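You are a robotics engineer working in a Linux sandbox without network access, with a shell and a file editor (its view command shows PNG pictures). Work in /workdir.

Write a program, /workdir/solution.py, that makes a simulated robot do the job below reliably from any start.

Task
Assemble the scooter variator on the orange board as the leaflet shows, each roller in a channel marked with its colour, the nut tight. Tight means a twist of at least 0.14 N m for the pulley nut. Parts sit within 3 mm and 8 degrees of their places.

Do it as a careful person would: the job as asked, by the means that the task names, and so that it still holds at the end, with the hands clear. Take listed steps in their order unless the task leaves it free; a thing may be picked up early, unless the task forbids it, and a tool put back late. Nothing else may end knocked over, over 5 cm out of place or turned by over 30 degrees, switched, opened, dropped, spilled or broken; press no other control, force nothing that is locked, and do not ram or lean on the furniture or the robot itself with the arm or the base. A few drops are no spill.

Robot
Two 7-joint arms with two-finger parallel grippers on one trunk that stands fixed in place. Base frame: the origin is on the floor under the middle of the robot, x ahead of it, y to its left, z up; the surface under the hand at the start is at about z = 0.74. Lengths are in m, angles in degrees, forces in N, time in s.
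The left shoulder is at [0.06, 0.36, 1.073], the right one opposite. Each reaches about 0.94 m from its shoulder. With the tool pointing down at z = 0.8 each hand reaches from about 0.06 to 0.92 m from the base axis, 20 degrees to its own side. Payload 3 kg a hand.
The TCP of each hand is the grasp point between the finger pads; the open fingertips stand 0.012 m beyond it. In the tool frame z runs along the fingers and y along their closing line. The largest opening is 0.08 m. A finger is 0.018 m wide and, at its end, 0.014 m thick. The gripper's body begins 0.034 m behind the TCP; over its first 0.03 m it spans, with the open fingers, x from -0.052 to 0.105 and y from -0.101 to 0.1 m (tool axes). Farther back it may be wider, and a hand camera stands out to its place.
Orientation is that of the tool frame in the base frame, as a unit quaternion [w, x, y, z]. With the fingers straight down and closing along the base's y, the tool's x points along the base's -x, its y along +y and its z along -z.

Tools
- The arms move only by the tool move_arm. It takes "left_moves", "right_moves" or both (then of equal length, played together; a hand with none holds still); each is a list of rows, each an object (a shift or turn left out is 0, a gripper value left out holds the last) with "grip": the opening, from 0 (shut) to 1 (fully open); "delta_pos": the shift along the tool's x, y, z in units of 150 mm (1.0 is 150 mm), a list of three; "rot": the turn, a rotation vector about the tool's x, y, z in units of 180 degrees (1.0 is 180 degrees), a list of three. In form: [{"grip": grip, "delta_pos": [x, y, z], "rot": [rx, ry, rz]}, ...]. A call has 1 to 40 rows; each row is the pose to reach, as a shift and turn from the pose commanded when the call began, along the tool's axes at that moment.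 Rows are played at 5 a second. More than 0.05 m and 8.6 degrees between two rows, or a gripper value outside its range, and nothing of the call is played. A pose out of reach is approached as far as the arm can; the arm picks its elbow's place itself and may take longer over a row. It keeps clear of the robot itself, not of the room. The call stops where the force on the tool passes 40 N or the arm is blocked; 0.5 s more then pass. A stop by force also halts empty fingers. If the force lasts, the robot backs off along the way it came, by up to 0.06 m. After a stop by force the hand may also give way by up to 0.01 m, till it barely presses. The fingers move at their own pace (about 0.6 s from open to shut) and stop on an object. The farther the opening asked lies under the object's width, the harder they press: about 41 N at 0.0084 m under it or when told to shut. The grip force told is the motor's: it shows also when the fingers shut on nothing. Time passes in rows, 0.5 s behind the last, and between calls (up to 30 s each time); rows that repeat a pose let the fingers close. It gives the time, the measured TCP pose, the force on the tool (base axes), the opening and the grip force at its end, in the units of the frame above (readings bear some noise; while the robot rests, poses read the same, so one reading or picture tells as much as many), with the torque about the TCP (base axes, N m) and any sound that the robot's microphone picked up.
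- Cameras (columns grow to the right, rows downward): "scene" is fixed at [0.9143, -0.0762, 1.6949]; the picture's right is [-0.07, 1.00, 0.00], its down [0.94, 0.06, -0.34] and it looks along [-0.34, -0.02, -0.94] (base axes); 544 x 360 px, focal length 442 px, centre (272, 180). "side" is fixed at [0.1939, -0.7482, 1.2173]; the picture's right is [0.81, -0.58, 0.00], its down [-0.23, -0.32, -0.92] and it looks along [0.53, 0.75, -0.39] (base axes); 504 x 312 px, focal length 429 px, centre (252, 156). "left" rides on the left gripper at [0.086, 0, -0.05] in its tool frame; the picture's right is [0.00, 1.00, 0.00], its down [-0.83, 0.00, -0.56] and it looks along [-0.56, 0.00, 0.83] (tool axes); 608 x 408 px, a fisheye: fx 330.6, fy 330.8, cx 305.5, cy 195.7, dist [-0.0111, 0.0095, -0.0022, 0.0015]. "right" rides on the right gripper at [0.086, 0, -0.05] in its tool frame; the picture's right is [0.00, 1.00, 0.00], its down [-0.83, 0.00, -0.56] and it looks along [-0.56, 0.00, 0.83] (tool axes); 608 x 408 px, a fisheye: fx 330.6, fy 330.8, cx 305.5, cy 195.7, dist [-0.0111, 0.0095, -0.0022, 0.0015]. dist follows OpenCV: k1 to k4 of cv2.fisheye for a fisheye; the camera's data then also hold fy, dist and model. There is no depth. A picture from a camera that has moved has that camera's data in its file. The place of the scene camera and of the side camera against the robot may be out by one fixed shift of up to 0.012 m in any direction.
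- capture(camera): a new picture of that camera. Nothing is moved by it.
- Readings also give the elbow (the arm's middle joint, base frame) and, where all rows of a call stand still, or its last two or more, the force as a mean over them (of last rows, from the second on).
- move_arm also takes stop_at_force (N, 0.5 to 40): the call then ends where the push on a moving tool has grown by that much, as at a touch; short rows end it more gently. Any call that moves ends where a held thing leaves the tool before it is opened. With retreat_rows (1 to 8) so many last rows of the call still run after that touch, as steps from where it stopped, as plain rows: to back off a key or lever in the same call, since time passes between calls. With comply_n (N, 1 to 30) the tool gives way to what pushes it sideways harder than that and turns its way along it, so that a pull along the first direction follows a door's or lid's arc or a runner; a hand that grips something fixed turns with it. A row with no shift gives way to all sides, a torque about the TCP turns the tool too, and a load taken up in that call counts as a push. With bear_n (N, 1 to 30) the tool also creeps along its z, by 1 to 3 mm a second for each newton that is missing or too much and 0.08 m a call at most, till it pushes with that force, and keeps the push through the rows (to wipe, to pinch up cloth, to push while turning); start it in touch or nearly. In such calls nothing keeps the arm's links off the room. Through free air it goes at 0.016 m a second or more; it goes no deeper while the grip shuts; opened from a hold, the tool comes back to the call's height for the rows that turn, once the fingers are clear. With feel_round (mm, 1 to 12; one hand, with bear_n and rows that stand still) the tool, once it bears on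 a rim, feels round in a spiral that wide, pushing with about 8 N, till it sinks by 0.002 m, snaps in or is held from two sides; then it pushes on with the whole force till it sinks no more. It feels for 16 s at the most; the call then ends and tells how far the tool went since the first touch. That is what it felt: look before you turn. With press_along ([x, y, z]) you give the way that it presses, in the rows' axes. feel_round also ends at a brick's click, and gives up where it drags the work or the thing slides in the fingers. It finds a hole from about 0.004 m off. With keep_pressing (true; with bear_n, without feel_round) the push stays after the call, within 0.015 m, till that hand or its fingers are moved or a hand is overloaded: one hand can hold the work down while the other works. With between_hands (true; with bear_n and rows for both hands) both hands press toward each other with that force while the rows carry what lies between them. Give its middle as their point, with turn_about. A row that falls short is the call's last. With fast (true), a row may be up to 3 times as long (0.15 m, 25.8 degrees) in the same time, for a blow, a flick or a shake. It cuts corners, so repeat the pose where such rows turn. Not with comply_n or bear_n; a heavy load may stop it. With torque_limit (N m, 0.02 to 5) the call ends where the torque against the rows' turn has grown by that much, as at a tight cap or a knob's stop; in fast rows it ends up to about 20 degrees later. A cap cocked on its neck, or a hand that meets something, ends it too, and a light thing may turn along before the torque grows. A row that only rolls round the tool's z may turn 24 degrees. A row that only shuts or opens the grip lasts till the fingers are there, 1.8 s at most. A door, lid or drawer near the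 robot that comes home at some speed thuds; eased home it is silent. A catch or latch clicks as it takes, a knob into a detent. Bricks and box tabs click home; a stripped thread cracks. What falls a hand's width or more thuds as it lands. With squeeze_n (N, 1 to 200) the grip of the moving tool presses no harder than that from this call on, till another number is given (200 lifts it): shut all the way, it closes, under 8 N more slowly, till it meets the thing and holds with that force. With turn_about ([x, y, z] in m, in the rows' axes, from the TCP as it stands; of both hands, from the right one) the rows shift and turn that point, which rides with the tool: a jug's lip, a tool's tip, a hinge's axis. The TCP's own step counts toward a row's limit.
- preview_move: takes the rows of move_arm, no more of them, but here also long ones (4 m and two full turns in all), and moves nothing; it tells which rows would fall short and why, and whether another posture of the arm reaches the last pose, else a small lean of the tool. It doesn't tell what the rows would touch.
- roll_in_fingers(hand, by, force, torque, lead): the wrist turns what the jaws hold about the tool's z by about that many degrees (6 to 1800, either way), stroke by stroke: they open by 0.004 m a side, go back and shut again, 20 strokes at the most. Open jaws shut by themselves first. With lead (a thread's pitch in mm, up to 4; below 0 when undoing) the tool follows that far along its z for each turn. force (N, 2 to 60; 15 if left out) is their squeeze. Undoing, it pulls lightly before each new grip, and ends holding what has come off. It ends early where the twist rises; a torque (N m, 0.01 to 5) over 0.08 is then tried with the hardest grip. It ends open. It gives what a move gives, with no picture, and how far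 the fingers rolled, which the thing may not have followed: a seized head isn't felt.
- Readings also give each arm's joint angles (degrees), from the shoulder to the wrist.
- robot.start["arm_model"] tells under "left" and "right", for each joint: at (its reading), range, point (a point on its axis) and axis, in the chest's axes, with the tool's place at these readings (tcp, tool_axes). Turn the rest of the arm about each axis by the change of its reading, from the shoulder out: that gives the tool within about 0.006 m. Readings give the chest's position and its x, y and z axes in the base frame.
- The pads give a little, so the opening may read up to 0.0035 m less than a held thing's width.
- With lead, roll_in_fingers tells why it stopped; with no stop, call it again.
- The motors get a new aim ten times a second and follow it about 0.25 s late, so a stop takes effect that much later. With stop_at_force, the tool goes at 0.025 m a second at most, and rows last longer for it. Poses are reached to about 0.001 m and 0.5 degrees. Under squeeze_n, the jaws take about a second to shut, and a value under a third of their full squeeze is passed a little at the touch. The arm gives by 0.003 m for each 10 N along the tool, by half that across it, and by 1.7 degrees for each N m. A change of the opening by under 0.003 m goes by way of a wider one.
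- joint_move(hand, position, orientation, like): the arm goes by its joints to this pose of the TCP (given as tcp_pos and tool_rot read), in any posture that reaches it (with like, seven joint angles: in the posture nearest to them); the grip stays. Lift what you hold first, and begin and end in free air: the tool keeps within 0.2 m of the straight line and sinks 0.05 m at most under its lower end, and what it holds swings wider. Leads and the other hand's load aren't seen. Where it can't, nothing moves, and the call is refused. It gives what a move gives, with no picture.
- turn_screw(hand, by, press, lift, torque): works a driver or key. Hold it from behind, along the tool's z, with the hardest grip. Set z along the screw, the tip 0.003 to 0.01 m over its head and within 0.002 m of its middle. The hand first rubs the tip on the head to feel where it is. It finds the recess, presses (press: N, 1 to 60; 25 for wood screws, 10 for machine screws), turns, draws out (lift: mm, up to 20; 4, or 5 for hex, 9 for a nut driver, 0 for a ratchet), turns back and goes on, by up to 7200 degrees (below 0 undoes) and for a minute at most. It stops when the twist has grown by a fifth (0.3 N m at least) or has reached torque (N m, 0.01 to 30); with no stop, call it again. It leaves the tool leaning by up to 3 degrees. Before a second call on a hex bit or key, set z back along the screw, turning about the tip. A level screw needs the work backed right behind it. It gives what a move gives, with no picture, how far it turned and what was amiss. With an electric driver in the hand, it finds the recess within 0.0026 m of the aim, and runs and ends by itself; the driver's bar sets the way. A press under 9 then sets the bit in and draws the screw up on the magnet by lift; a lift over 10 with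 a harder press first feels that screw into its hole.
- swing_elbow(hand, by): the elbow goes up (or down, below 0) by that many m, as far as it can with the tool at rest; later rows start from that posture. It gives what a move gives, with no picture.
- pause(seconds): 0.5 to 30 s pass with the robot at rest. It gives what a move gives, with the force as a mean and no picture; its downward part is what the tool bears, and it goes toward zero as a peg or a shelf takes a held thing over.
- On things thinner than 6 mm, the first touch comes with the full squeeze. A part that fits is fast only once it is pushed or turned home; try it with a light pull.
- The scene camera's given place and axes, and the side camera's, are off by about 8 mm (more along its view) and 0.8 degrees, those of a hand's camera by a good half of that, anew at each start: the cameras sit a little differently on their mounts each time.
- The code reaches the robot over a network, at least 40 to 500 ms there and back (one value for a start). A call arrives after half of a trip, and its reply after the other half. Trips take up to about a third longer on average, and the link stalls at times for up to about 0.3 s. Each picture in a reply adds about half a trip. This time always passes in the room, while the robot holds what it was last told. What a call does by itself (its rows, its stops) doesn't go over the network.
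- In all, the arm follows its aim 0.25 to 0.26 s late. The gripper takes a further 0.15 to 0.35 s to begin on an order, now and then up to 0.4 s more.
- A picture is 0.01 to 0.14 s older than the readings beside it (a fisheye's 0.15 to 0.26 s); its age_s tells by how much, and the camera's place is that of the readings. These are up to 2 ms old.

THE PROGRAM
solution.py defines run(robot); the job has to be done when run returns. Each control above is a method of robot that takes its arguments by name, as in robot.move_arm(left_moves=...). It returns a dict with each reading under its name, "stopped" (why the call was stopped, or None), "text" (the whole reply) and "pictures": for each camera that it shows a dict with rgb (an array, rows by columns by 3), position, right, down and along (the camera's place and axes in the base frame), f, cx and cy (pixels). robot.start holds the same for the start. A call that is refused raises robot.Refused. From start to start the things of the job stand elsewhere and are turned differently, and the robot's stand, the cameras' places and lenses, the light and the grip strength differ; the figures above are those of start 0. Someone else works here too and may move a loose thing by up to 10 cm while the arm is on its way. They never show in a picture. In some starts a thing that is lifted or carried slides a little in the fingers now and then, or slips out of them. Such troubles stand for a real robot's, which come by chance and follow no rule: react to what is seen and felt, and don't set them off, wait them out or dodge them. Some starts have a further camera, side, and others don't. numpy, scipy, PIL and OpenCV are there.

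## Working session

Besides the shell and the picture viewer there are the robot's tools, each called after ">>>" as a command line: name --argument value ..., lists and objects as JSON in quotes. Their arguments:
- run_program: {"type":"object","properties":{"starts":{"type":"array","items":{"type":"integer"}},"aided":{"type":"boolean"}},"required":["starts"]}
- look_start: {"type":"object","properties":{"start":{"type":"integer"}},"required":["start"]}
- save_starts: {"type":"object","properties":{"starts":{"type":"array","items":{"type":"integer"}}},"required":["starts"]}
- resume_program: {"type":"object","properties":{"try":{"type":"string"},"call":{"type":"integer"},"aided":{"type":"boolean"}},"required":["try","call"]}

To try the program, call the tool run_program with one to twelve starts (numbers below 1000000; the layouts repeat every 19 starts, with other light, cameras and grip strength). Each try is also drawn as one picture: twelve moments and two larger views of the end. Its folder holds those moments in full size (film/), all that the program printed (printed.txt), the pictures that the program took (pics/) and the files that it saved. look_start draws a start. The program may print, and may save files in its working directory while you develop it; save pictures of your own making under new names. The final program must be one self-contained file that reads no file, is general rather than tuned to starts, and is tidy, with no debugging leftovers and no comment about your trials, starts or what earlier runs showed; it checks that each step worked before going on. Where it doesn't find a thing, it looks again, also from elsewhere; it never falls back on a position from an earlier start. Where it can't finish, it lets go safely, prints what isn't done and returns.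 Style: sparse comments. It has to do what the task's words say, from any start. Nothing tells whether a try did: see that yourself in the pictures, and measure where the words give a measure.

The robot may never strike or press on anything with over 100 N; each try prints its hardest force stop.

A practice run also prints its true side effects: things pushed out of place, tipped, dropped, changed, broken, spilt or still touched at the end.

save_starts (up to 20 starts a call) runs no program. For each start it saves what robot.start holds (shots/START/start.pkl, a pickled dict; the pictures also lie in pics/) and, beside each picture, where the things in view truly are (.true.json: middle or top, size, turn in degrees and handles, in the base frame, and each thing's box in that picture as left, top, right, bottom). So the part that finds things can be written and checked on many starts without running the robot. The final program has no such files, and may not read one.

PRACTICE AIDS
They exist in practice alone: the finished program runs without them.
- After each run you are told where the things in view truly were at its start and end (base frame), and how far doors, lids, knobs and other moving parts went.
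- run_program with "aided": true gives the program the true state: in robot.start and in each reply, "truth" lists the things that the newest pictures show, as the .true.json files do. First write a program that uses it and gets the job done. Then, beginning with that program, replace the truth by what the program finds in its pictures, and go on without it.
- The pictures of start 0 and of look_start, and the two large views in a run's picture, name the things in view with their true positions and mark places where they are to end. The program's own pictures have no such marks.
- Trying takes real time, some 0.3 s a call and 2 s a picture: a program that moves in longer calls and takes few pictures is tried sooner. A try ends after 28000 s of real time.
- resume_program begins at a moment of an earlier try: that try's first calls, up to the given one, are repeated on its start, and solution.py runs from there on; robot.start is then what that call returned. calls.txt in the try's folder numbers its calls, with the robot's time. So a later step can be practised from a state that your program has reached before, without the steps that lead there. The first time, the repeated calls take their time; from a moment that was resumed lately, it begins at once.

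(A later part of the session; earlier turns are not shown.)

```bash
cd /workdir; ls dev dev/src; wc -l dev/src/*; ls runs | tail -30
```

```text
dev:
base0.py
build.sh
cal007.pkl
cal017.pkl
data.py
ed.py
fits_close.pkl
fits_far.pkl
hook.py
leaf0.pkl
leaf10.pkl
leaf12.pkl
leaf13.pkl
leaf14.pkl
leaf17.pkl
leaf18.pkl
leaf5.pkl
leaf7.pkl
lib.py
m1.py
m2.py
m3.py
m4.py
m5.py
m6.py
meas.py
mk.py
mkground.py
mont.py
o1.txt
o2.txt
p.out
pts0.pkl
pts10.pkl
pts12.pkl
pts14.pkl
pts17.pkl
pts18.pkl
pts5.pkl
pts7.pkl
r1.pkl
r2.pkl
real0.pkl
real10.pkl
real12.pkl
real13.pkl
real14.pkl
real17.pkl
real18.pkl
real5.pkl
real7.pkl
run1.py
run2.py
run3.py
run4.py
sim1.py
spots.pkl
src
src_v1
t1.py
t10.py
t11.py
t12.py
t13.py
t2.py
t3.py
t4.py
t5.py
t6.py
t7.py
t8.py
t9.py
u1.py
u10.py
u11.py
u12.py
u2.py
u3.py
u4.py
u5.py
u6.py
u7.py
u8.py
u9.py
v1.py
v2.py
v3.py
v4.py
v5.py
v6.py
v7.py
v8.py
v9.py

dev/src:
1_geometry.py
2_vision.py
3_room.py
4_arm.py
5_parts.py
6_finding.py
7_plans.py
8_bench.py
9_job.py
  314 dev/src/1_geometry.py
  309 dev/src/2_vision.py
  128 dev/src/3_room.py
  201 dev/src/4_arm.py
  118 dev/src/5_parts.py
  131 dev/src/6_finding.py
  180 dev/src/7_plans.py
  294 dev/src/8_bench.py
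  321 dev/src/9_job.py
 1996 total
014_start2
015_start1
016_start1
016_start2
016_start3
016_start4
016_start6
016_start8
017_start0
017_start7
017_start9
018_start0
019_start0
019_start10
019_start12
019_start13
019_start14
019_start17
019_start18
019_start5
019_start7
020_start19
020_start24
020_start26
020_start27
020_start29
020_start31
020_start33
020_start36
020_start37
```

```bash
cd /workdir/dev; cat src/1_geometry.py src/2_vision.py
```

```text
"""Assembles a scooter variator: rollers, sleeve, slide guides, ramp plate, washer and nut.

Every part is found in the hand cameras' pictures by fitting its edges, and is checked in the
fingers and again in its seat. Poses are 4 x 4 matrices in metres; shapes are drawn in millimetres.
"""
from collections import Counter
from contextlib import suppress
from functools import cached_property, lru_cache
from itertools import islice, product

import cv2
import numpy as np
from scipy import ndimage
from scipy.spatial.transform import Rotation

MM = 0.001
X, Y, Z = EYE = np.eye(3)
TABLE = 0.74
BOARD_TOP = TABLE + 0.012


def unit(v):
    return v / np.maximum(np.linalg.norm(v, axis=-1, keepdims=True), 1e-12)


def rotation(vector):
    return cv2.Rodrigues(np.array(vector, float))[0]


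def rotation_vector(R):
    return cv2.Rodrigues(np.array(R, float))[0].ravel()


def turn(axis, degrees):
    return rotation(np.asarray(axis) * np.radians(degrees))


def frame(R=EYE, p=(0, 0, 0)):
    T = np.eye(4)
    T[:3, :3], T[:3, 3] = R, p
    return T


def shifted(T, by):
    return frame(T[:3, :3], T[:3, 3] + by)


def inverse(T):
    return frame(T[:3, :3].T, -T[:3, :3].T @ T[:3, 3])


def apply(T, points):
    return points @ T[:3, :3].T + T[:3, 3]


def distance(A, B):
    return np.linalg.norm(A[:3, 3] - B[:3, 3])


def dot(a, b):
    return (a * b).sum(-1)


def angle(a, b):
    return np.degrees(np.arccos(np.clip(dot(unit(a), unit(b)), -1, 1)))


def twist_between(A, B):
    """The angle of the rotation from one pose to the other."""
    return np.degrees(np.arccos(np.clip(((A[:3, :3] * B[:3, :3]).sum() - 1) / 2, -1, 1)))


def bearing(a, b, axis):
    """The angle from a to b about the axis."""
    return np.degrees(np.arctan2(dot(np.cross(a, b), axis), dot(a, b)))


def swing(a, b):
    """The smallest rotation that takes direction a to direction b."""
    return turn(unit(np.cross(a, b)), angle(a, b))


def grid(*axes):
    return np.stack(np.meshgrid(*axes, indexing="ij"), -1).reshape(-1, len(axes))


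def span(low, high, step):
    return np.linspace(low, high, int(np.ceil((high - low) / step)) + 1)


# ---------------------------------------------------------------- shapes

class Tube:
    def __init__(self, inner, outer, bottom, top):
        self.inner, self.outer, self.bottom, self.top = inner * MM, outer * MM, bottom * MM, top * MM

    def blocks(self, points, eye, grow):
        (x, y, z), (dx, dy, dz) = points.T, (eye - points).T + 1e-13
        a, b = (self.bottom - grow - z) / dz, (self.top + grow - z) / dz
        near, far = np.maximum(np.minimum(a, b), 0), np.minimum(np.maximum(a, b), 1)
        closest = np.minimum(np.maximum(-(x * dx + y * dy) / (dx * dx + dy * dy), near), far)
        least, first, last = (np.hypot(x + dx * t, y + dy * t) for t in (closest, near, far))
        return (near < far) & (least < self.outer + grow) & (np.maximum(first, last) > self.inner - grow)

    def cloud(self, step):
        rings = [(r, z) for r in span(self.inner, self.outer, step) for z in (self.bottom, self.top)]
        rings += [(self.outer, z) for z in span(self.bottom, self.top, step)]
        angles = [span(0, 2 * np.pi, step / max(r, step)) for r, _ in rings]
        return np.vstack([np.c_[r * np.cos(a), r * np.sin(a), np.full(len(a), z)]
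                          for (r, z), a in zip(rings, angles)])


class Box:
    def __init__(self, xs, ys, zs, yaw=0):
        self.low, self.high = np.sort(np.array([xs, ys, zs], float), axis=1).T * MM
        self.R = turn(Z, yaw)

    def blocks(self, points, eye, grow):
        p, d = self.R.T @ points.T, self.R.T @ (eye - points).T + 1e-13
        a, b = (self.low[:, None] - grow - p) / d, (self.high[:, None] + grow - p) / d
        return np.minimum(a, b).max(0, initial=0) < np.maximum(a, b).min(0, initial=1)

    def cloud(self, step):
        axes = [span(low, high, step) for low, high in zip(self.low, self.high)]
        faces = [grid(*[a[[0, -1]] if i == k else a for i, a in enumerate(axes)]) for k in range(3)]
        return np.vstack(faces) @ self.R.T


class Rider:
    """A shape that rides on another one and hides some of it."""

    def __init__(self, shape, pose):
        self.shape, self.pose = shape, pose

    def blocks(self, points, eye, grow):
        return self.shape.hides(self.pose, points, eye, grow)

    def cloud(self, step):
        return apply(self.pose, np.vstack([solid.cloud(step) for solid in self.shape.solids]))


def line(a, b, step=2.5):
    """Edge samples as rows of (point, tangent)."""
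    a, b = np.array(a, float), np.array(b, float)
    n = max(2, round(np.linalg.norm(b - a) / step))
    s = (np.arange(n)[:, None] + 0.75) / (n + 0.5)
    return np.hstack([(a + (b - a) * s) * MM, np.tile(unit(b - a), (n, 1))])


def circle(r, z, step=2.5):
    a = np.linspace(0, 2 * np.pi, round(2 * np.pi * r / step), endpoint=False)
    return np.c_[r * MM * np.cos(a), r * MM * np.sin(a), np.full(len(a), z * MM), -np.sin(a), np.cos(a), 0 * a]


def polygon(corners, z, step=2.5):
    return np.vstack([line((*a, z), (*b, z), step) for a, b in zip(corners, corners[1:] + corners[:1])])


def prism(corners, bottom, top):
    uprights = [line((*c, bottom), (*c, top)) for c in corners]
    return np.vstack([polygon(corners, bottom), polygon(corners, top)] + uprights)


def placed(edges, T):
    return np.hstack([apply(T, edges[:, :3]), edges[:, 3:] @ T[:3, :3].T])


def around(edges, yaws):
    return np.vstack([placed(np.vstack(edges), frame(turn(Z, yaw))) for yaw in yaws])


class Shape:
    """Solids for sight lines and clearance, sharp edges, and barrels (radius, bottom, top) for outlines."""

    def __init__(self, solids, edges=(np.zeros((0, 6)),), barrels=()):
        self.solids, self.edges, self.barrels = solids, np.vstack(edges), barrels

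    @cached_property
    def cloud(self):
        return np.vstack([s.cloud(1.2 * MM) for s in self.solids]).astype(np.float32)

    @cached_property
    def sparse_cloud(self):
        return np.vstack([s.cloud(4 * MM) for s in self.solids])

    @cached_property
    def radius(self):
        return np.linalg.norm(self.sparse_cloud, axis=1).max()

    @cached_property
    def spheres(self):
        """The middles and radii of spheres that hold the solids."""
        corners = np.array([(cloud.min(0), cloud.max(0)) for cloud in (s.cloud(4 * MM) for s in self.solids)])
        return corners.mean(1), np.linalg.norm(corners[:, 1] - corners[:, 0], axis=1) / 2 + MM

    def hides(self, pose, points, eye, grow):
        back = inverse(pose)
        points, eye = apply(back, points), apply(back, eye)
        middles, radii = self.spheres
        sight = unit(points[0] - eye)
        aside = [np.linalg.norm(rays - np.outer(rays @ sight, sight), axis=1) for rays in (points - eye, middles - eye)]
        hidden = np.zeros(len(points), bool)
        for k in np.nonzero(aside[1] < radii + aside[0].max())[0]:
            hidden |= self.solids[k].blocks(points, eye, grow)
        return hidden

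    def outline(self, pose, eye):
        """The edges that the shape itself leaves in sight of the eye, in the base frame."""
        local = apply(inverse(pose), eye)
        edges = [self.edges]
        for r, bottom, top in self.barrels:
            if np.hypot(*local[:2]) > 2 * r * MM:
                for side in (1, -1):
                    a = np.arctan2(local[1], local[0]) + side * np.arccos(r * MM / np.hypot(*local[:2]))
                    x, y = r * np.cos(a), r * np.sin(a)
                    edges.append(line((x, y, bottom), (x, y, top), max(2.5, (top - bottom) / 10)))
        edges = placed(np.vstack(edges), pose)
        return edges[~self.hides(pose, edges[:, :3], eye, -0.15 * MM)]


def ring(*radii, half):
    inner, outer = radii[0], radii[-1]
    edges = [circle(r, z) for r in radii for z in (-half, half)]
    return Shape([Tube(inner, outer, -half, half)], edges, [(outer, -half, half)])


THIRDS = (0, 120, 240)
SIXTHS = range(30, 390, 60)
MARK = frame(turn(Y, -37.6), (53 * MM, 0, 63.3 * MM))
SHAFT_TOP = 104 * MM
STAND = Shape([Box((-60, 60), (-67.5, 67.5), (0, 16))])


def pulley_shape():
    """The origin is under the middle of the stand, and x points to the rib that is square to it."""
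    channel = [placed(circle(4.6, 0), MARK)]
    rib = [line((43, -7.2, 73), (43, 7.2, 73), 4), line((52, 0, 90), (64, 0, 90), 4)]
    for s in (1, -1):
        channel += [line((20, s * 10.2, 60), (48, s * 10.2, 60), 4), line((50, s * 10.2, 61), (61, s * 10.2, 69.3), 4)]
        rib += [line((44, s * 7.2, 72), (64, s * 7.2, 72), 4)]
        rib += [line((r, s * 2.1, 73), (r, s * 2.1, 87), 4) for r in (51, 64)]
    edges = [circle(64.9, 70, 4), circle(61.9, 70, 4), circle(19, 62, 4), circle(13.3, 62, 4), circle(5.3, 104, 3),
             circle(64.9, 45, 8), around(channel, SIXTHS), around(rib, THIRDS),
             polygon([(60, 67.5), (-60, 67.5), (-60, -67.5), (60, -67.5)], 16, 8)]
    solids = STAND.solids + [Tube(0, 64.9, 45, 60), Tube(61.9, 64.9, 60, 70), Tube(13.3, 19, 60, 62),
                             Tube(0, 6.9, 60, 102.5), Tube(0, 5.3, 102.5, 104)]
    for yaw in THIRDS:
        solids += [Box((43, 64), (-7.2, 7.2), (60, 71.5), yaw), Box((43, 44), (-7.2, 7.2), (71.5, 74.3), yaw),
                   Box((51, 64), (-2.1, 2.1), (71.5, 89), yaw)]
    return Shape(solids, edges, [(6.9, 64, 100)])


def guide_shape():
    """The slot opens toward +x."""
    corners = [(-6.6, -7.2), (6.6, -7.2), (6.6, -2.7), (-0.9, -2.7), (-0.9, 2.7), (6.6, 2.7), (6.6, 7.2), (-6.6, 7.2)]
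    solids = [Box((-6.6, -0.9), (-7.2, 7.2), (-7.5, 7.5))]
    solids += [Box((-6.6, 6.6), (s * 2.7, s * 7.2), (-7.5, 7.5)) for s in (1, -1)]
    return Shape(solids, [prism(corners, -7.5, 7.5)])


def plate_shape():
    """The origin is in the middle of the underside, and x points to a notch."""
    rim = circle(58.5, 3, 4)
    notch = [line((43.9, -7.8, 3), (43.9, 7.8, 3), 2)] + [line((43.9, y, 3), (55.5, y, 3), 2) for y in (-7.8, 7.8)]
    edges = [rim[np.abs((bearing(X, rim[:, :3], Z) + 60) % 120 - 60) > 11], around(notch, THIRDS), circle(14.7, 13), circle(7.3, 13)]
    return Shape([Tube(7.3, 58.5, 0, 3), Tube(7.3, 14.7, 3, 13)], edges, [(14.7, 4, 12)])


def nut_shape():
    """x points to a corner."""
    corners = [(10.85 * np.cos(a), 10.85 * np.sin(a)) for a in np.arange(6) * np.pi / 3]
    return Shape([Tube(7.05, 9.5, -5.4, 5.4)] + [Box((7.05, 9.4), (-5.4, 5.4), (-5.4, 5.4), yaw) for yaw in SIXTHS],
                 [prism(corners, -5.4, 5.4), circle(7.05, 5.4), circle(7.05, -5.4)])


def board_shape():
    """The origin is in the middle of the top face, the long side runs along y; with its pegs, rails and cradles."""
    solids = [Box((-90, -80), (-130, -120), (0, 14)), Box((-89, -81), (-254, -246), (0, 5)),
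              Box((-104, -66), (-194.5, -185.5), (0, 9))]
    solids += [Box((3, 87), (y - 3, y + 3), (0, 9)) for y in (-200, -150)]
    solids += [Box((x + s - 2.5, x + s + 2.5), (y - 11, y + 11), (0, 3)) for x, y in CRADLES for s in (-10, 10)]
    return Shape(solids, [polygon(BOARD_CORNERS, 0, 8)])


def leaflet_shape():
    """The origin is in the middle of the foot; z runs up the sheet, which leans back."""
    rules = [line((0, -210, z), (0, 210, z), 10) for z in (8, 102, 189, 276, 308)]
    rules += [line((0, y, z), (0, y, 276), 8) for y, z in ((-210, 8), (-101, 102), (0, 16), (101, 102), (210, 8))]
    return Shape([Box((0, 3), (-210, 210), (0, 308))], rules)


BOARD_CORNERS = [(135, 290), (-135, 290), (-135, -290), (135, -290)]
CRADLES = list(product((-70, 0), (129, 187, 245)))
HOLDERS = np.array([(x, y, 3) for x, y in CRADLES + [(-85, -190)]]) * MM
PULLEY, GUIDE, PLATE, NUT, BOARD = pulley_shape(), guide_shape(), plate_shape(), nut_shape(), board_shape()
LEAFLET = leaflet_shape()
ROLLER, SLEEVE, WASHER = ring(3.7, 8.2, 11.5, half=9), ring(7.9, 12, half=22), ring(7.7, 14.4, half=1.5)


def fingers(gap):
    half = gap / MM / 2
    return Shape([box for s in (1, -1) for box in (
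        Box((-9, 9), (s * half, s * (half + 14)), (-7, 12)),
        Box((-10, 10), (s * half, s * (half + 20)), (-18, -7)),
        Box((-10.5, 10.5), (s * (half + 4), s * (half + 27)), (-36, -18)))])


class Body:
    def __init__(self, shape, pose):
        self.shape, self.pose = shape, pose

    @property
    def place(self):
        return self.pose[:3, 3]


# ---------------------------------------------------------------- pictures

NOMINAL_MOUNT = frame(np.array([[0, -0.8269, -0.5624], [1, 0, 0], [0, -0.5624, 0.8269]]), (0.086, 0, -0.05))
BINS = 8
LOOSE = np.array([0.01, 0.01, 0.01, 0.3, 0.3, 0.3])


class View:
    """A hand camera's picture. Its mount is shared with the arm, so a later calibration holds for it too."""

    def __init__(self, picture, tool, gap, mount):
        self.rgb = np.ascontiguousarray(picture["rgb"][..., :3])
        self.focal = np.array([picture["f"], picture.get("fy", picture["f"])])
        self.centre = np.array([picture["cx"], picture["cy"]])
        self.dist = picture.get("dist")
        self.size = np.array(self.rgb.shape[1::-1])
        self.tool, self.mount = tool, mount
        self.fingers = Body(fingers(gap), tool)

    @property
    def camera(self):
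        return self.tool @ self.mount

    @property
    def eye(self):
        return self.camera[:3, 3]

    def pixels(self, local):
        r = np.hypot(local[..., 0], local[..., 1]) + 1e-12
        theta = np.arctan2(r, local[..., 2])
        if self.dist is None:
            bent = np.tan(np.minimum(theta, 1.5))
        else:
            bent = theta * np.polyval([*self.dist[::-1], 1], np.minimum(theta * theta, 2))
        return local[..., :2] * (bent / r)[..., None] * self.focal + self.centre

    def project(self, points):
        return self.pixels(apply(inverse(self.camera), points))

    def sees(self, points, others=(), border=4):
        uv = self.project(points)
        seen = ((uv > border) & (uv < self.size - 1 - border)).all(1)
        if seen.any():
            eye = self.eye
            seen &= ~self.fingers.shape.hides(self.tool, points, eye, 0.6 * MM)
            middle = points.mean(0)
            extent = np.linalg.norm(points - middle, axis=1).max()
            aside = np.cross(np.reshape([body.place for body in others], (-1, 3)) - eye, unit(middle - eye))
            for body, apart in zip(others, np.linalg.norm(aside, axis=1)):
                if apart < body.shape.radius + extent:
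                    seen &= ~body.shape.hides(body.pose, points, eye, -0.3 * MM)
        return seen

    def sample(self, uv, image=None):
        uv = np.asarray(uv, np.float32)
        return cv2.remap(self.rgb if image is None else image, uv[..., 0], uv[..., 1], cv2.INTER_LINEAR,
                         borderMode=cv2.BORDER_REPLICATE)

    def colours(self, points):
        return self.sample(self.project(points)[None])[0].astype(float)

    def mask(self, bodies=()):
        """The pixels that show neither the fingers nor those bodies."""
        mask = np.full(self.rgb.shape[:2], 255, np.uint8)
        for body in [self.fingers, *bodies]:
            for solid in body.shape.solids:
                points = (solid.cloud(0.02)[:, None] + grid(*[(-2 * MM, 2 * MM)] * 3)).reshape(-1, 3)
                uv = np.clip(self.project(apply(body.pose, points)), -2000, 2000)
                cv2.fillConvexPoly(mask, cv2.convexHull(uv.astype(np.int32)), 0)
        mask[[0, -1]] = mask[:, [0, -1]] = 0
        return mask

    @cached_property
    def responses(self):
        """For each of BINS directions, how clearly an edge with that normal passes near each pixel."""
        image = cv2.GaussianBlur(self.rgb.astype(np.float32), (0, 0), 0.7)
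        level = cv2.blur(image.max(2), (5, 5))[..., None] + 25
        gx, gy = (cv2.Sobel(image, cv2.CV_32F, *d, scale=1 / 8) / level for d in ((1, 0), (0, 1)))
        xx, xy, yy = (gx * gx).sum(2), (gx * gy).sum(2), (gy * gy).sum(2)
        strength = np.sqrt(xx + yy) + 1e-6
        crest = np.clip(3 * strength / cv2.dilate(strength, np.ones((3, 3))) - 1.7, 0, 1)
        weight = crest / (strength + 0.04) / strength
        maps = []
        for a in np.arange(BINS) * 2 * np.pi / BINS:
            agreement = np.maximum((xx - yy) * np.cos(a) + 2 * xy * np.sin(a) - 0.4 * strength ** 2, 0) / 0.6
            response = cv2.dilate((255 * agreement * weight).astype(np.uint8), np.ones((3, 3)))
            maps.append(cv2.GaussianBlur(response, (0, 0), 0.8))
        return np.array(maps)

    def normals(self, edges):
        uv = self.project(edges[:, :3])
        along = unit(self.project(edges[:, :3] + edges[:, 3:] * 1e-4) - uv)
        return uv, np.c_[-along[:, 1], along[:, 0]]

    def edge_offsets(self, uv, normal, width):
        """How far along each normal the picture has an edge, in pixels, and how clear it is (0 to 1)."""
        steps = np.arange(-width - 1.5, width + 1.51, 0.5)
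        path = uv[:, None] + steps[:, None] * normal[:, None]
        along = np.c_[normal[:, 1], -normal[:, 0]][:, None]
        image = self.rgb.astype(np.float32)
        left, middle, right = (self.sample(path + k * along, image) for k in (-1, 0, 1))
        profile = (left + middle + right) / 3
        level = (profile[:, 3:] + profile[:, :-3]).max(2) / 2 + 25
        slope = np.linalg.norm(profile[:, 3:] - profile[:, :-3], axis=2) / 1.5
        sideways = np.linalg.norm((right - left)[:, 2:-1] + (right - left)[:, 1:-2], axis=2) / 4
        clear = np.maximum(slope - sideways, 0) / level
        clear = (clear ** 2 / (clear ** 2 + 0.03 ** 2))[:, 1:-1]
        steps = (steps[3:] + steps[:-3])[1:-1] / 2
        before, here, after = slope[:, :-2], slope[:, 1:-1], slope[:, 2:]
        merit = (here >= before) * (here >= after) * clear * np.exp(-0.5 * (steps / width) ** 2)
        best = np.arange(len(uv)), merit.argmax(1)
        bend = np.minimum(before[best] - 2 * here[best] + after[best], -1e-6)
        offset = steps[best[1]] + np.clip(0.25 * (before[best] - after[best]) / bend, -0.25, 0.25)
        return offset, clear[best] * (merit[best] > 0)


class Fit:
    """A pose, the share of its visible edges that the pictures show, and how many edge samples were visible."""

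    def __init__(self, pose, quality=0.0, count=0):
        self.pose, self.quality, self.count = pose, quality, count

    @property
    def evidence(self):
        return (self.quality - 0.3) * self.count


def visible_edges(shape, pose, view, others):
    edges = shape.outline(pose, view.eye)
    edges = edges[np.abs((unit(edges[:, :3] - view.eye) * edges[:, 3:]).sum(1)) < 0.95]
    return edges[view.sees(edges[:, :3], others)] if len(edges) else edges


def refine(shape, start, views, others=(), widths=(4, 2.5, 1.5, 1.5), spread=LOOSE, axes=EYE):
    """Moves the shape onto the pictures' edges; spread says how far it may stray from start, along the axes."""
    x, pose, fit = np.zeros(6), start, Fit(start)
    for width in widths:
        slopes, offsets, weights = [], [], []
        for view in views:
            edges = visible_edges(shape, pose, view, others)
            if len(edges) < 4:
                continue
            uv, normal = view.normals(edges)
            offset, weight = view.edge_offsets(uv, normal, width)
            pull = np.stack([((view.project(edges[:, :3] + 1e-4 * a) - uv) * normal).sum(1) for a in axes.T], 1) / 1e-4
            slopes.append(np.hstack([pull, np.cross((edges[:, :3] - pose[:3, 3]) @ axes, pull)]))
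            offsets.append(offset)
            weights.append(weight)
        if not slopes:
            return Fit(pose)
        J, offset, weight = np.vstack(slopes), np.concatenate(offsets), np.concatenate(weights)
        step = np.zeros(6)
        for scale in (width, width / 2, width / 3, width / 3):
            w = weight / (1 + ((offset - J @ step) / scale) ** 2) ** 2
            step = np.linalg.solve((J.T * w) @ J + np.diag(spread ** -2), (J.T * w) @ offset - x / spread ** 2)
        x += step
        pose = frame(rotation(axes @ step[3:]) @ pose[:3, :3], start[:3, 3] + axes @ x[:3])
        fit = Fit(pose, np.mean(weight * np.exp(-0.5 * ((offset - J @ step) / 0.8) ** 2)), len(offset))
    return fit


def scan(shape, poses, shifts, views, others=(), keep=3, thin=1):
    """Tries each pose at each shift and returns the few that meet the most edges."""
    poses = list(poses)
    scores = np.zeros((len(poses), len(shifts)), np.float32)
    for view in views:
        place = poses[0][:3, 3]
        moves = np.round(view.project(place + shifts) - view.project(place)).astype(np.int32)
        moves = moves[:, 1] * view.size[0] + moves[:, 0]
        outlines = [shape.outline(pose, view.eye)[::thin] for pose in poses]
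        owner = np.repeat(np.arange(len(poses)), [len(o) for o in outlines])
        edges = np.vstack(outlines)
        seen = view.sees(edges[:, :3], others)
        if not seen.any():
            continue
        uv, normal = view.normals(edges[seen])
        bins = np.round(np.arctan2(normal[:, 1], normal[:, 0]) / np.pi * BINS).astype(np.int32) % BINS
        uv = np.round(uv).astype(np.int32)
        index = (bins * view.size[1] + uv[:, 1]) * view.size[0] + uv[:, 0]
        for k in range(len(poses)):
            mine = index[owner[seen] == k]
            scores[k] += view.responses.take(mine[:, None] + moves, mode="clip").sum(0) / 255 - 0.25 * len(mine)
    order = np.argsort(-scores.max(1))[:keep]
    return [shifted(poses[k], shifts[scores[k].argmax()]) for k in order]


def best_fit(shape, poses, views, others=(), **options):
    return max((refine(shape, pose, views, others, **options) for pose in poses), key=lambda fit: fit.evidence)


class Sheet:
    """A level grid over the table, to lay pictures out on."""

    def __init__(self, low, high, step):
        self.low, self.step = np.array(low, float), step
        self.xs, self.ys = (np.arange(a, b, step) for a, b in zip(low, high))
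        self.shape = len(self.xs), len(self.ys)

    def pixels(self, view, z, others=()):
        uv = view.project(grid(self.xs, self.ys, [z])).reshape(*self.shape, 2)
        return uv, (view.sample(uv, view.mask(others)) > 250).astype(np.float32)

    def peaks(self, values, apart, count):
        size = 2 * round(apart / self.step) + 1
        rows, columns = np.nonzero((values == cv2.dilate(values, np.ones((size, size)))) & (values > 0))
        order = np.argsort(-values[rows, columns])[:count]
        return [(np.array([self.xs[i], self.ys[j]]), values[i, j]) for i, j in zip(rows[order], columns[order])]


WORKSPACE = np.array([(0.28, -0.6), (0.98, 0.6)])


def find_discs(views, radius, z, count, area=WORKSPACE):
    """The likeliest middles of level circles of that radius at that height."""
    sheet = Sheet(*area, 2 * MM)
    n = round(radius / sheet.step) + 5
    u, v = np.mgrid[-n:n + 1, -n:n + 1].astype(np.float32)
    band = np.exp(-0.5 * ((np.hypot(u, v) - radius / sheet.step) / 1.5) ** 2)
    phase = 2 * np.arctan2(v, u)
    total = np.zeros(sheet.shape, np.float32)
    for view in views:
        uv, seen = sheet.pixels(view, z)
        image = view.sample(uv, cv2.GaussianBlur(view.rgb, (0, 0), 0.8)).astype(np.float32)
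        level = cv2.blur(image.max(2), (5, 5))[..., None] + 25
        gu, gv = (cv2.Sobel(image, cv2.CV_32F, *d, scale=1 / 8) / level for d in ((0, 1), (1, 0)))
        weight = cv2.erode(seen, np.ones((3, 3))) / ((gu * gu + gv * gv).sum(2) + 0.05 ** 2)
        total += cv2.filter2D((gu * gu - gv * gv).sum(2) * weight, -1, band * np.cos(phase))
        total += cv2.filter2D(2 * (gu * gv).sum(2) * weight, -1, band * np.sin(phase))
    return [np.append(xy, z) for xy, _ in sheet.peaks(total, 0.02, count)]


def nearby(place, reach):
    return np.array([place[:2] - reach, place[:2] + reach])


def inside(area, place):
    return ((area[0] < place[:2]) & (place[:2] < area[1])).all()


def clearest(views, place, count, others=()):
    """The views that show a place best."""
    probes = place + np.vstack([EYE, -EYE[:2]]) * 8 * MM
    views = [v for v in views if v.sees(probes, others, border=10).mean() > 0.7]
    return sorted(views, key=lambda v: np.linalg.norm(v.eye - place))[:count]


def level_shifts(reach, step, heights=(0,)):
    return grid(span(-reach, reach, step), span(-reach, reach, step), heights)


def climb(shape, fit, views, others=(), enough=0.62, tries=25):
    """Shakes a poor fit loose from the wrong edges."""
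    dice = np.random.default_rng(0)
    for _ in range(tries):
        if fit.quality > enough:
            break
        jolt = frame(rotation(dice.normal(0, 0.06, 3)), dice.normal(0, 0.02 * shape.radius, 3))
        middle = frame(p=shape.edges[:, :3].mean(0))
        start = fit.pose @ middle @ jolt @ inverse(middle)
        start = shifted(start, unit(views[0].eye - start[:3, 3]) * dice.normal(0, 0.05 * shape.radius))
        trial = refine(shape, start, views, others, widths=(6, 4, 3, 2, 1.5))
        if trial.evidence > fit.evidence:
            fit = max(trial, refine(shape, trial.pose, views, others), key=lambda f: f.evidence)
    return fit


def find_pulley(views, area=WORKSPACE, shape=PULLEY, others=()):
    best = Fit(np.eye(4))
    for rim in find_discs(views, 63.5 * MM, BOARD_TOP + 68 * MM, 3, area):
        near = clearest(views, rim, 2, others) or views[-2:]
        poses = [frame(turn(Z, yaw), rim - 68 * MM * Z) for yaw in range(0, 120, 5)]
        starts = scan(shape, poses, level_shifts(8 * MM, 2 * MM, (-6 * MM, 2 * MM)), near, others, keep=3, thin=2)
        fit = best_fit(shape, starts, near, others, widths=(8, 6, 4, 3, 2, 1.5), spread=LOOSE * 2)
        for tries in (12, 20):
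            sixths = [fit.pose @ frame(turn(Z, yaw)) for yaw in range(0, 360, 60)]
            fit = climb(shape, best_fit(shape, sixths, near, others, widths=(2, 1.5)), near, others, tries=tries)
        if fit.count > 100 and fit.quality > best.quality:
            best = fit
        if best.quality > 0.5:
            break
    return best


def calibrate(mount, views, poses):
    """Corrects the camera's mount so that the pulley, as fitted in each view alone, stands in one place.

    Also returns the pulley's pose, the largest error that remains (pixels), and how far a pixel's error moves the pulley.
    """
    marks = np.vstack([circle(60, 66, 60)[:, :3], [[0, 0, 0.1], [0, 0, 0.05]]])
    seen = [view.project(apply(pose, marks)) for view, pose in zip(views, poses)]
    pose = poses[-1]

    def nudged(T, x):
        return T @ frame(rotation(x[3:]), x[:3])

    def errors(x):
        points = apply(nudged(pose, x[6:]), marks)
        cameras = [view.tool @ nudged(mount, x[:6]) for view in views]
        return np.concatenate([(v.pixels(apply(inverse(c), points)) - uv).ravel() for v, c, uv in zip(views, cameras, seen)])

    x = np.zeros(12)
    for _ in range(6):
        e = errors(x)
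        J = np.stack([(errors(x + 1e-5 * d) - e) / 1e-5 for d in np.eye(12)], 1)
        covariance = np.linalg.inv(J.T @ J + 100 * np.diag([1] * 6 + [0] * 6))
        x -= covariance @ J.T @ e
    return nudged(mount, x[:6]), nudged(pose, x[6:]), np.abs(errors(x)).max(), np.sqrt(np.trace(covariance[6:9, 6:9]))
```

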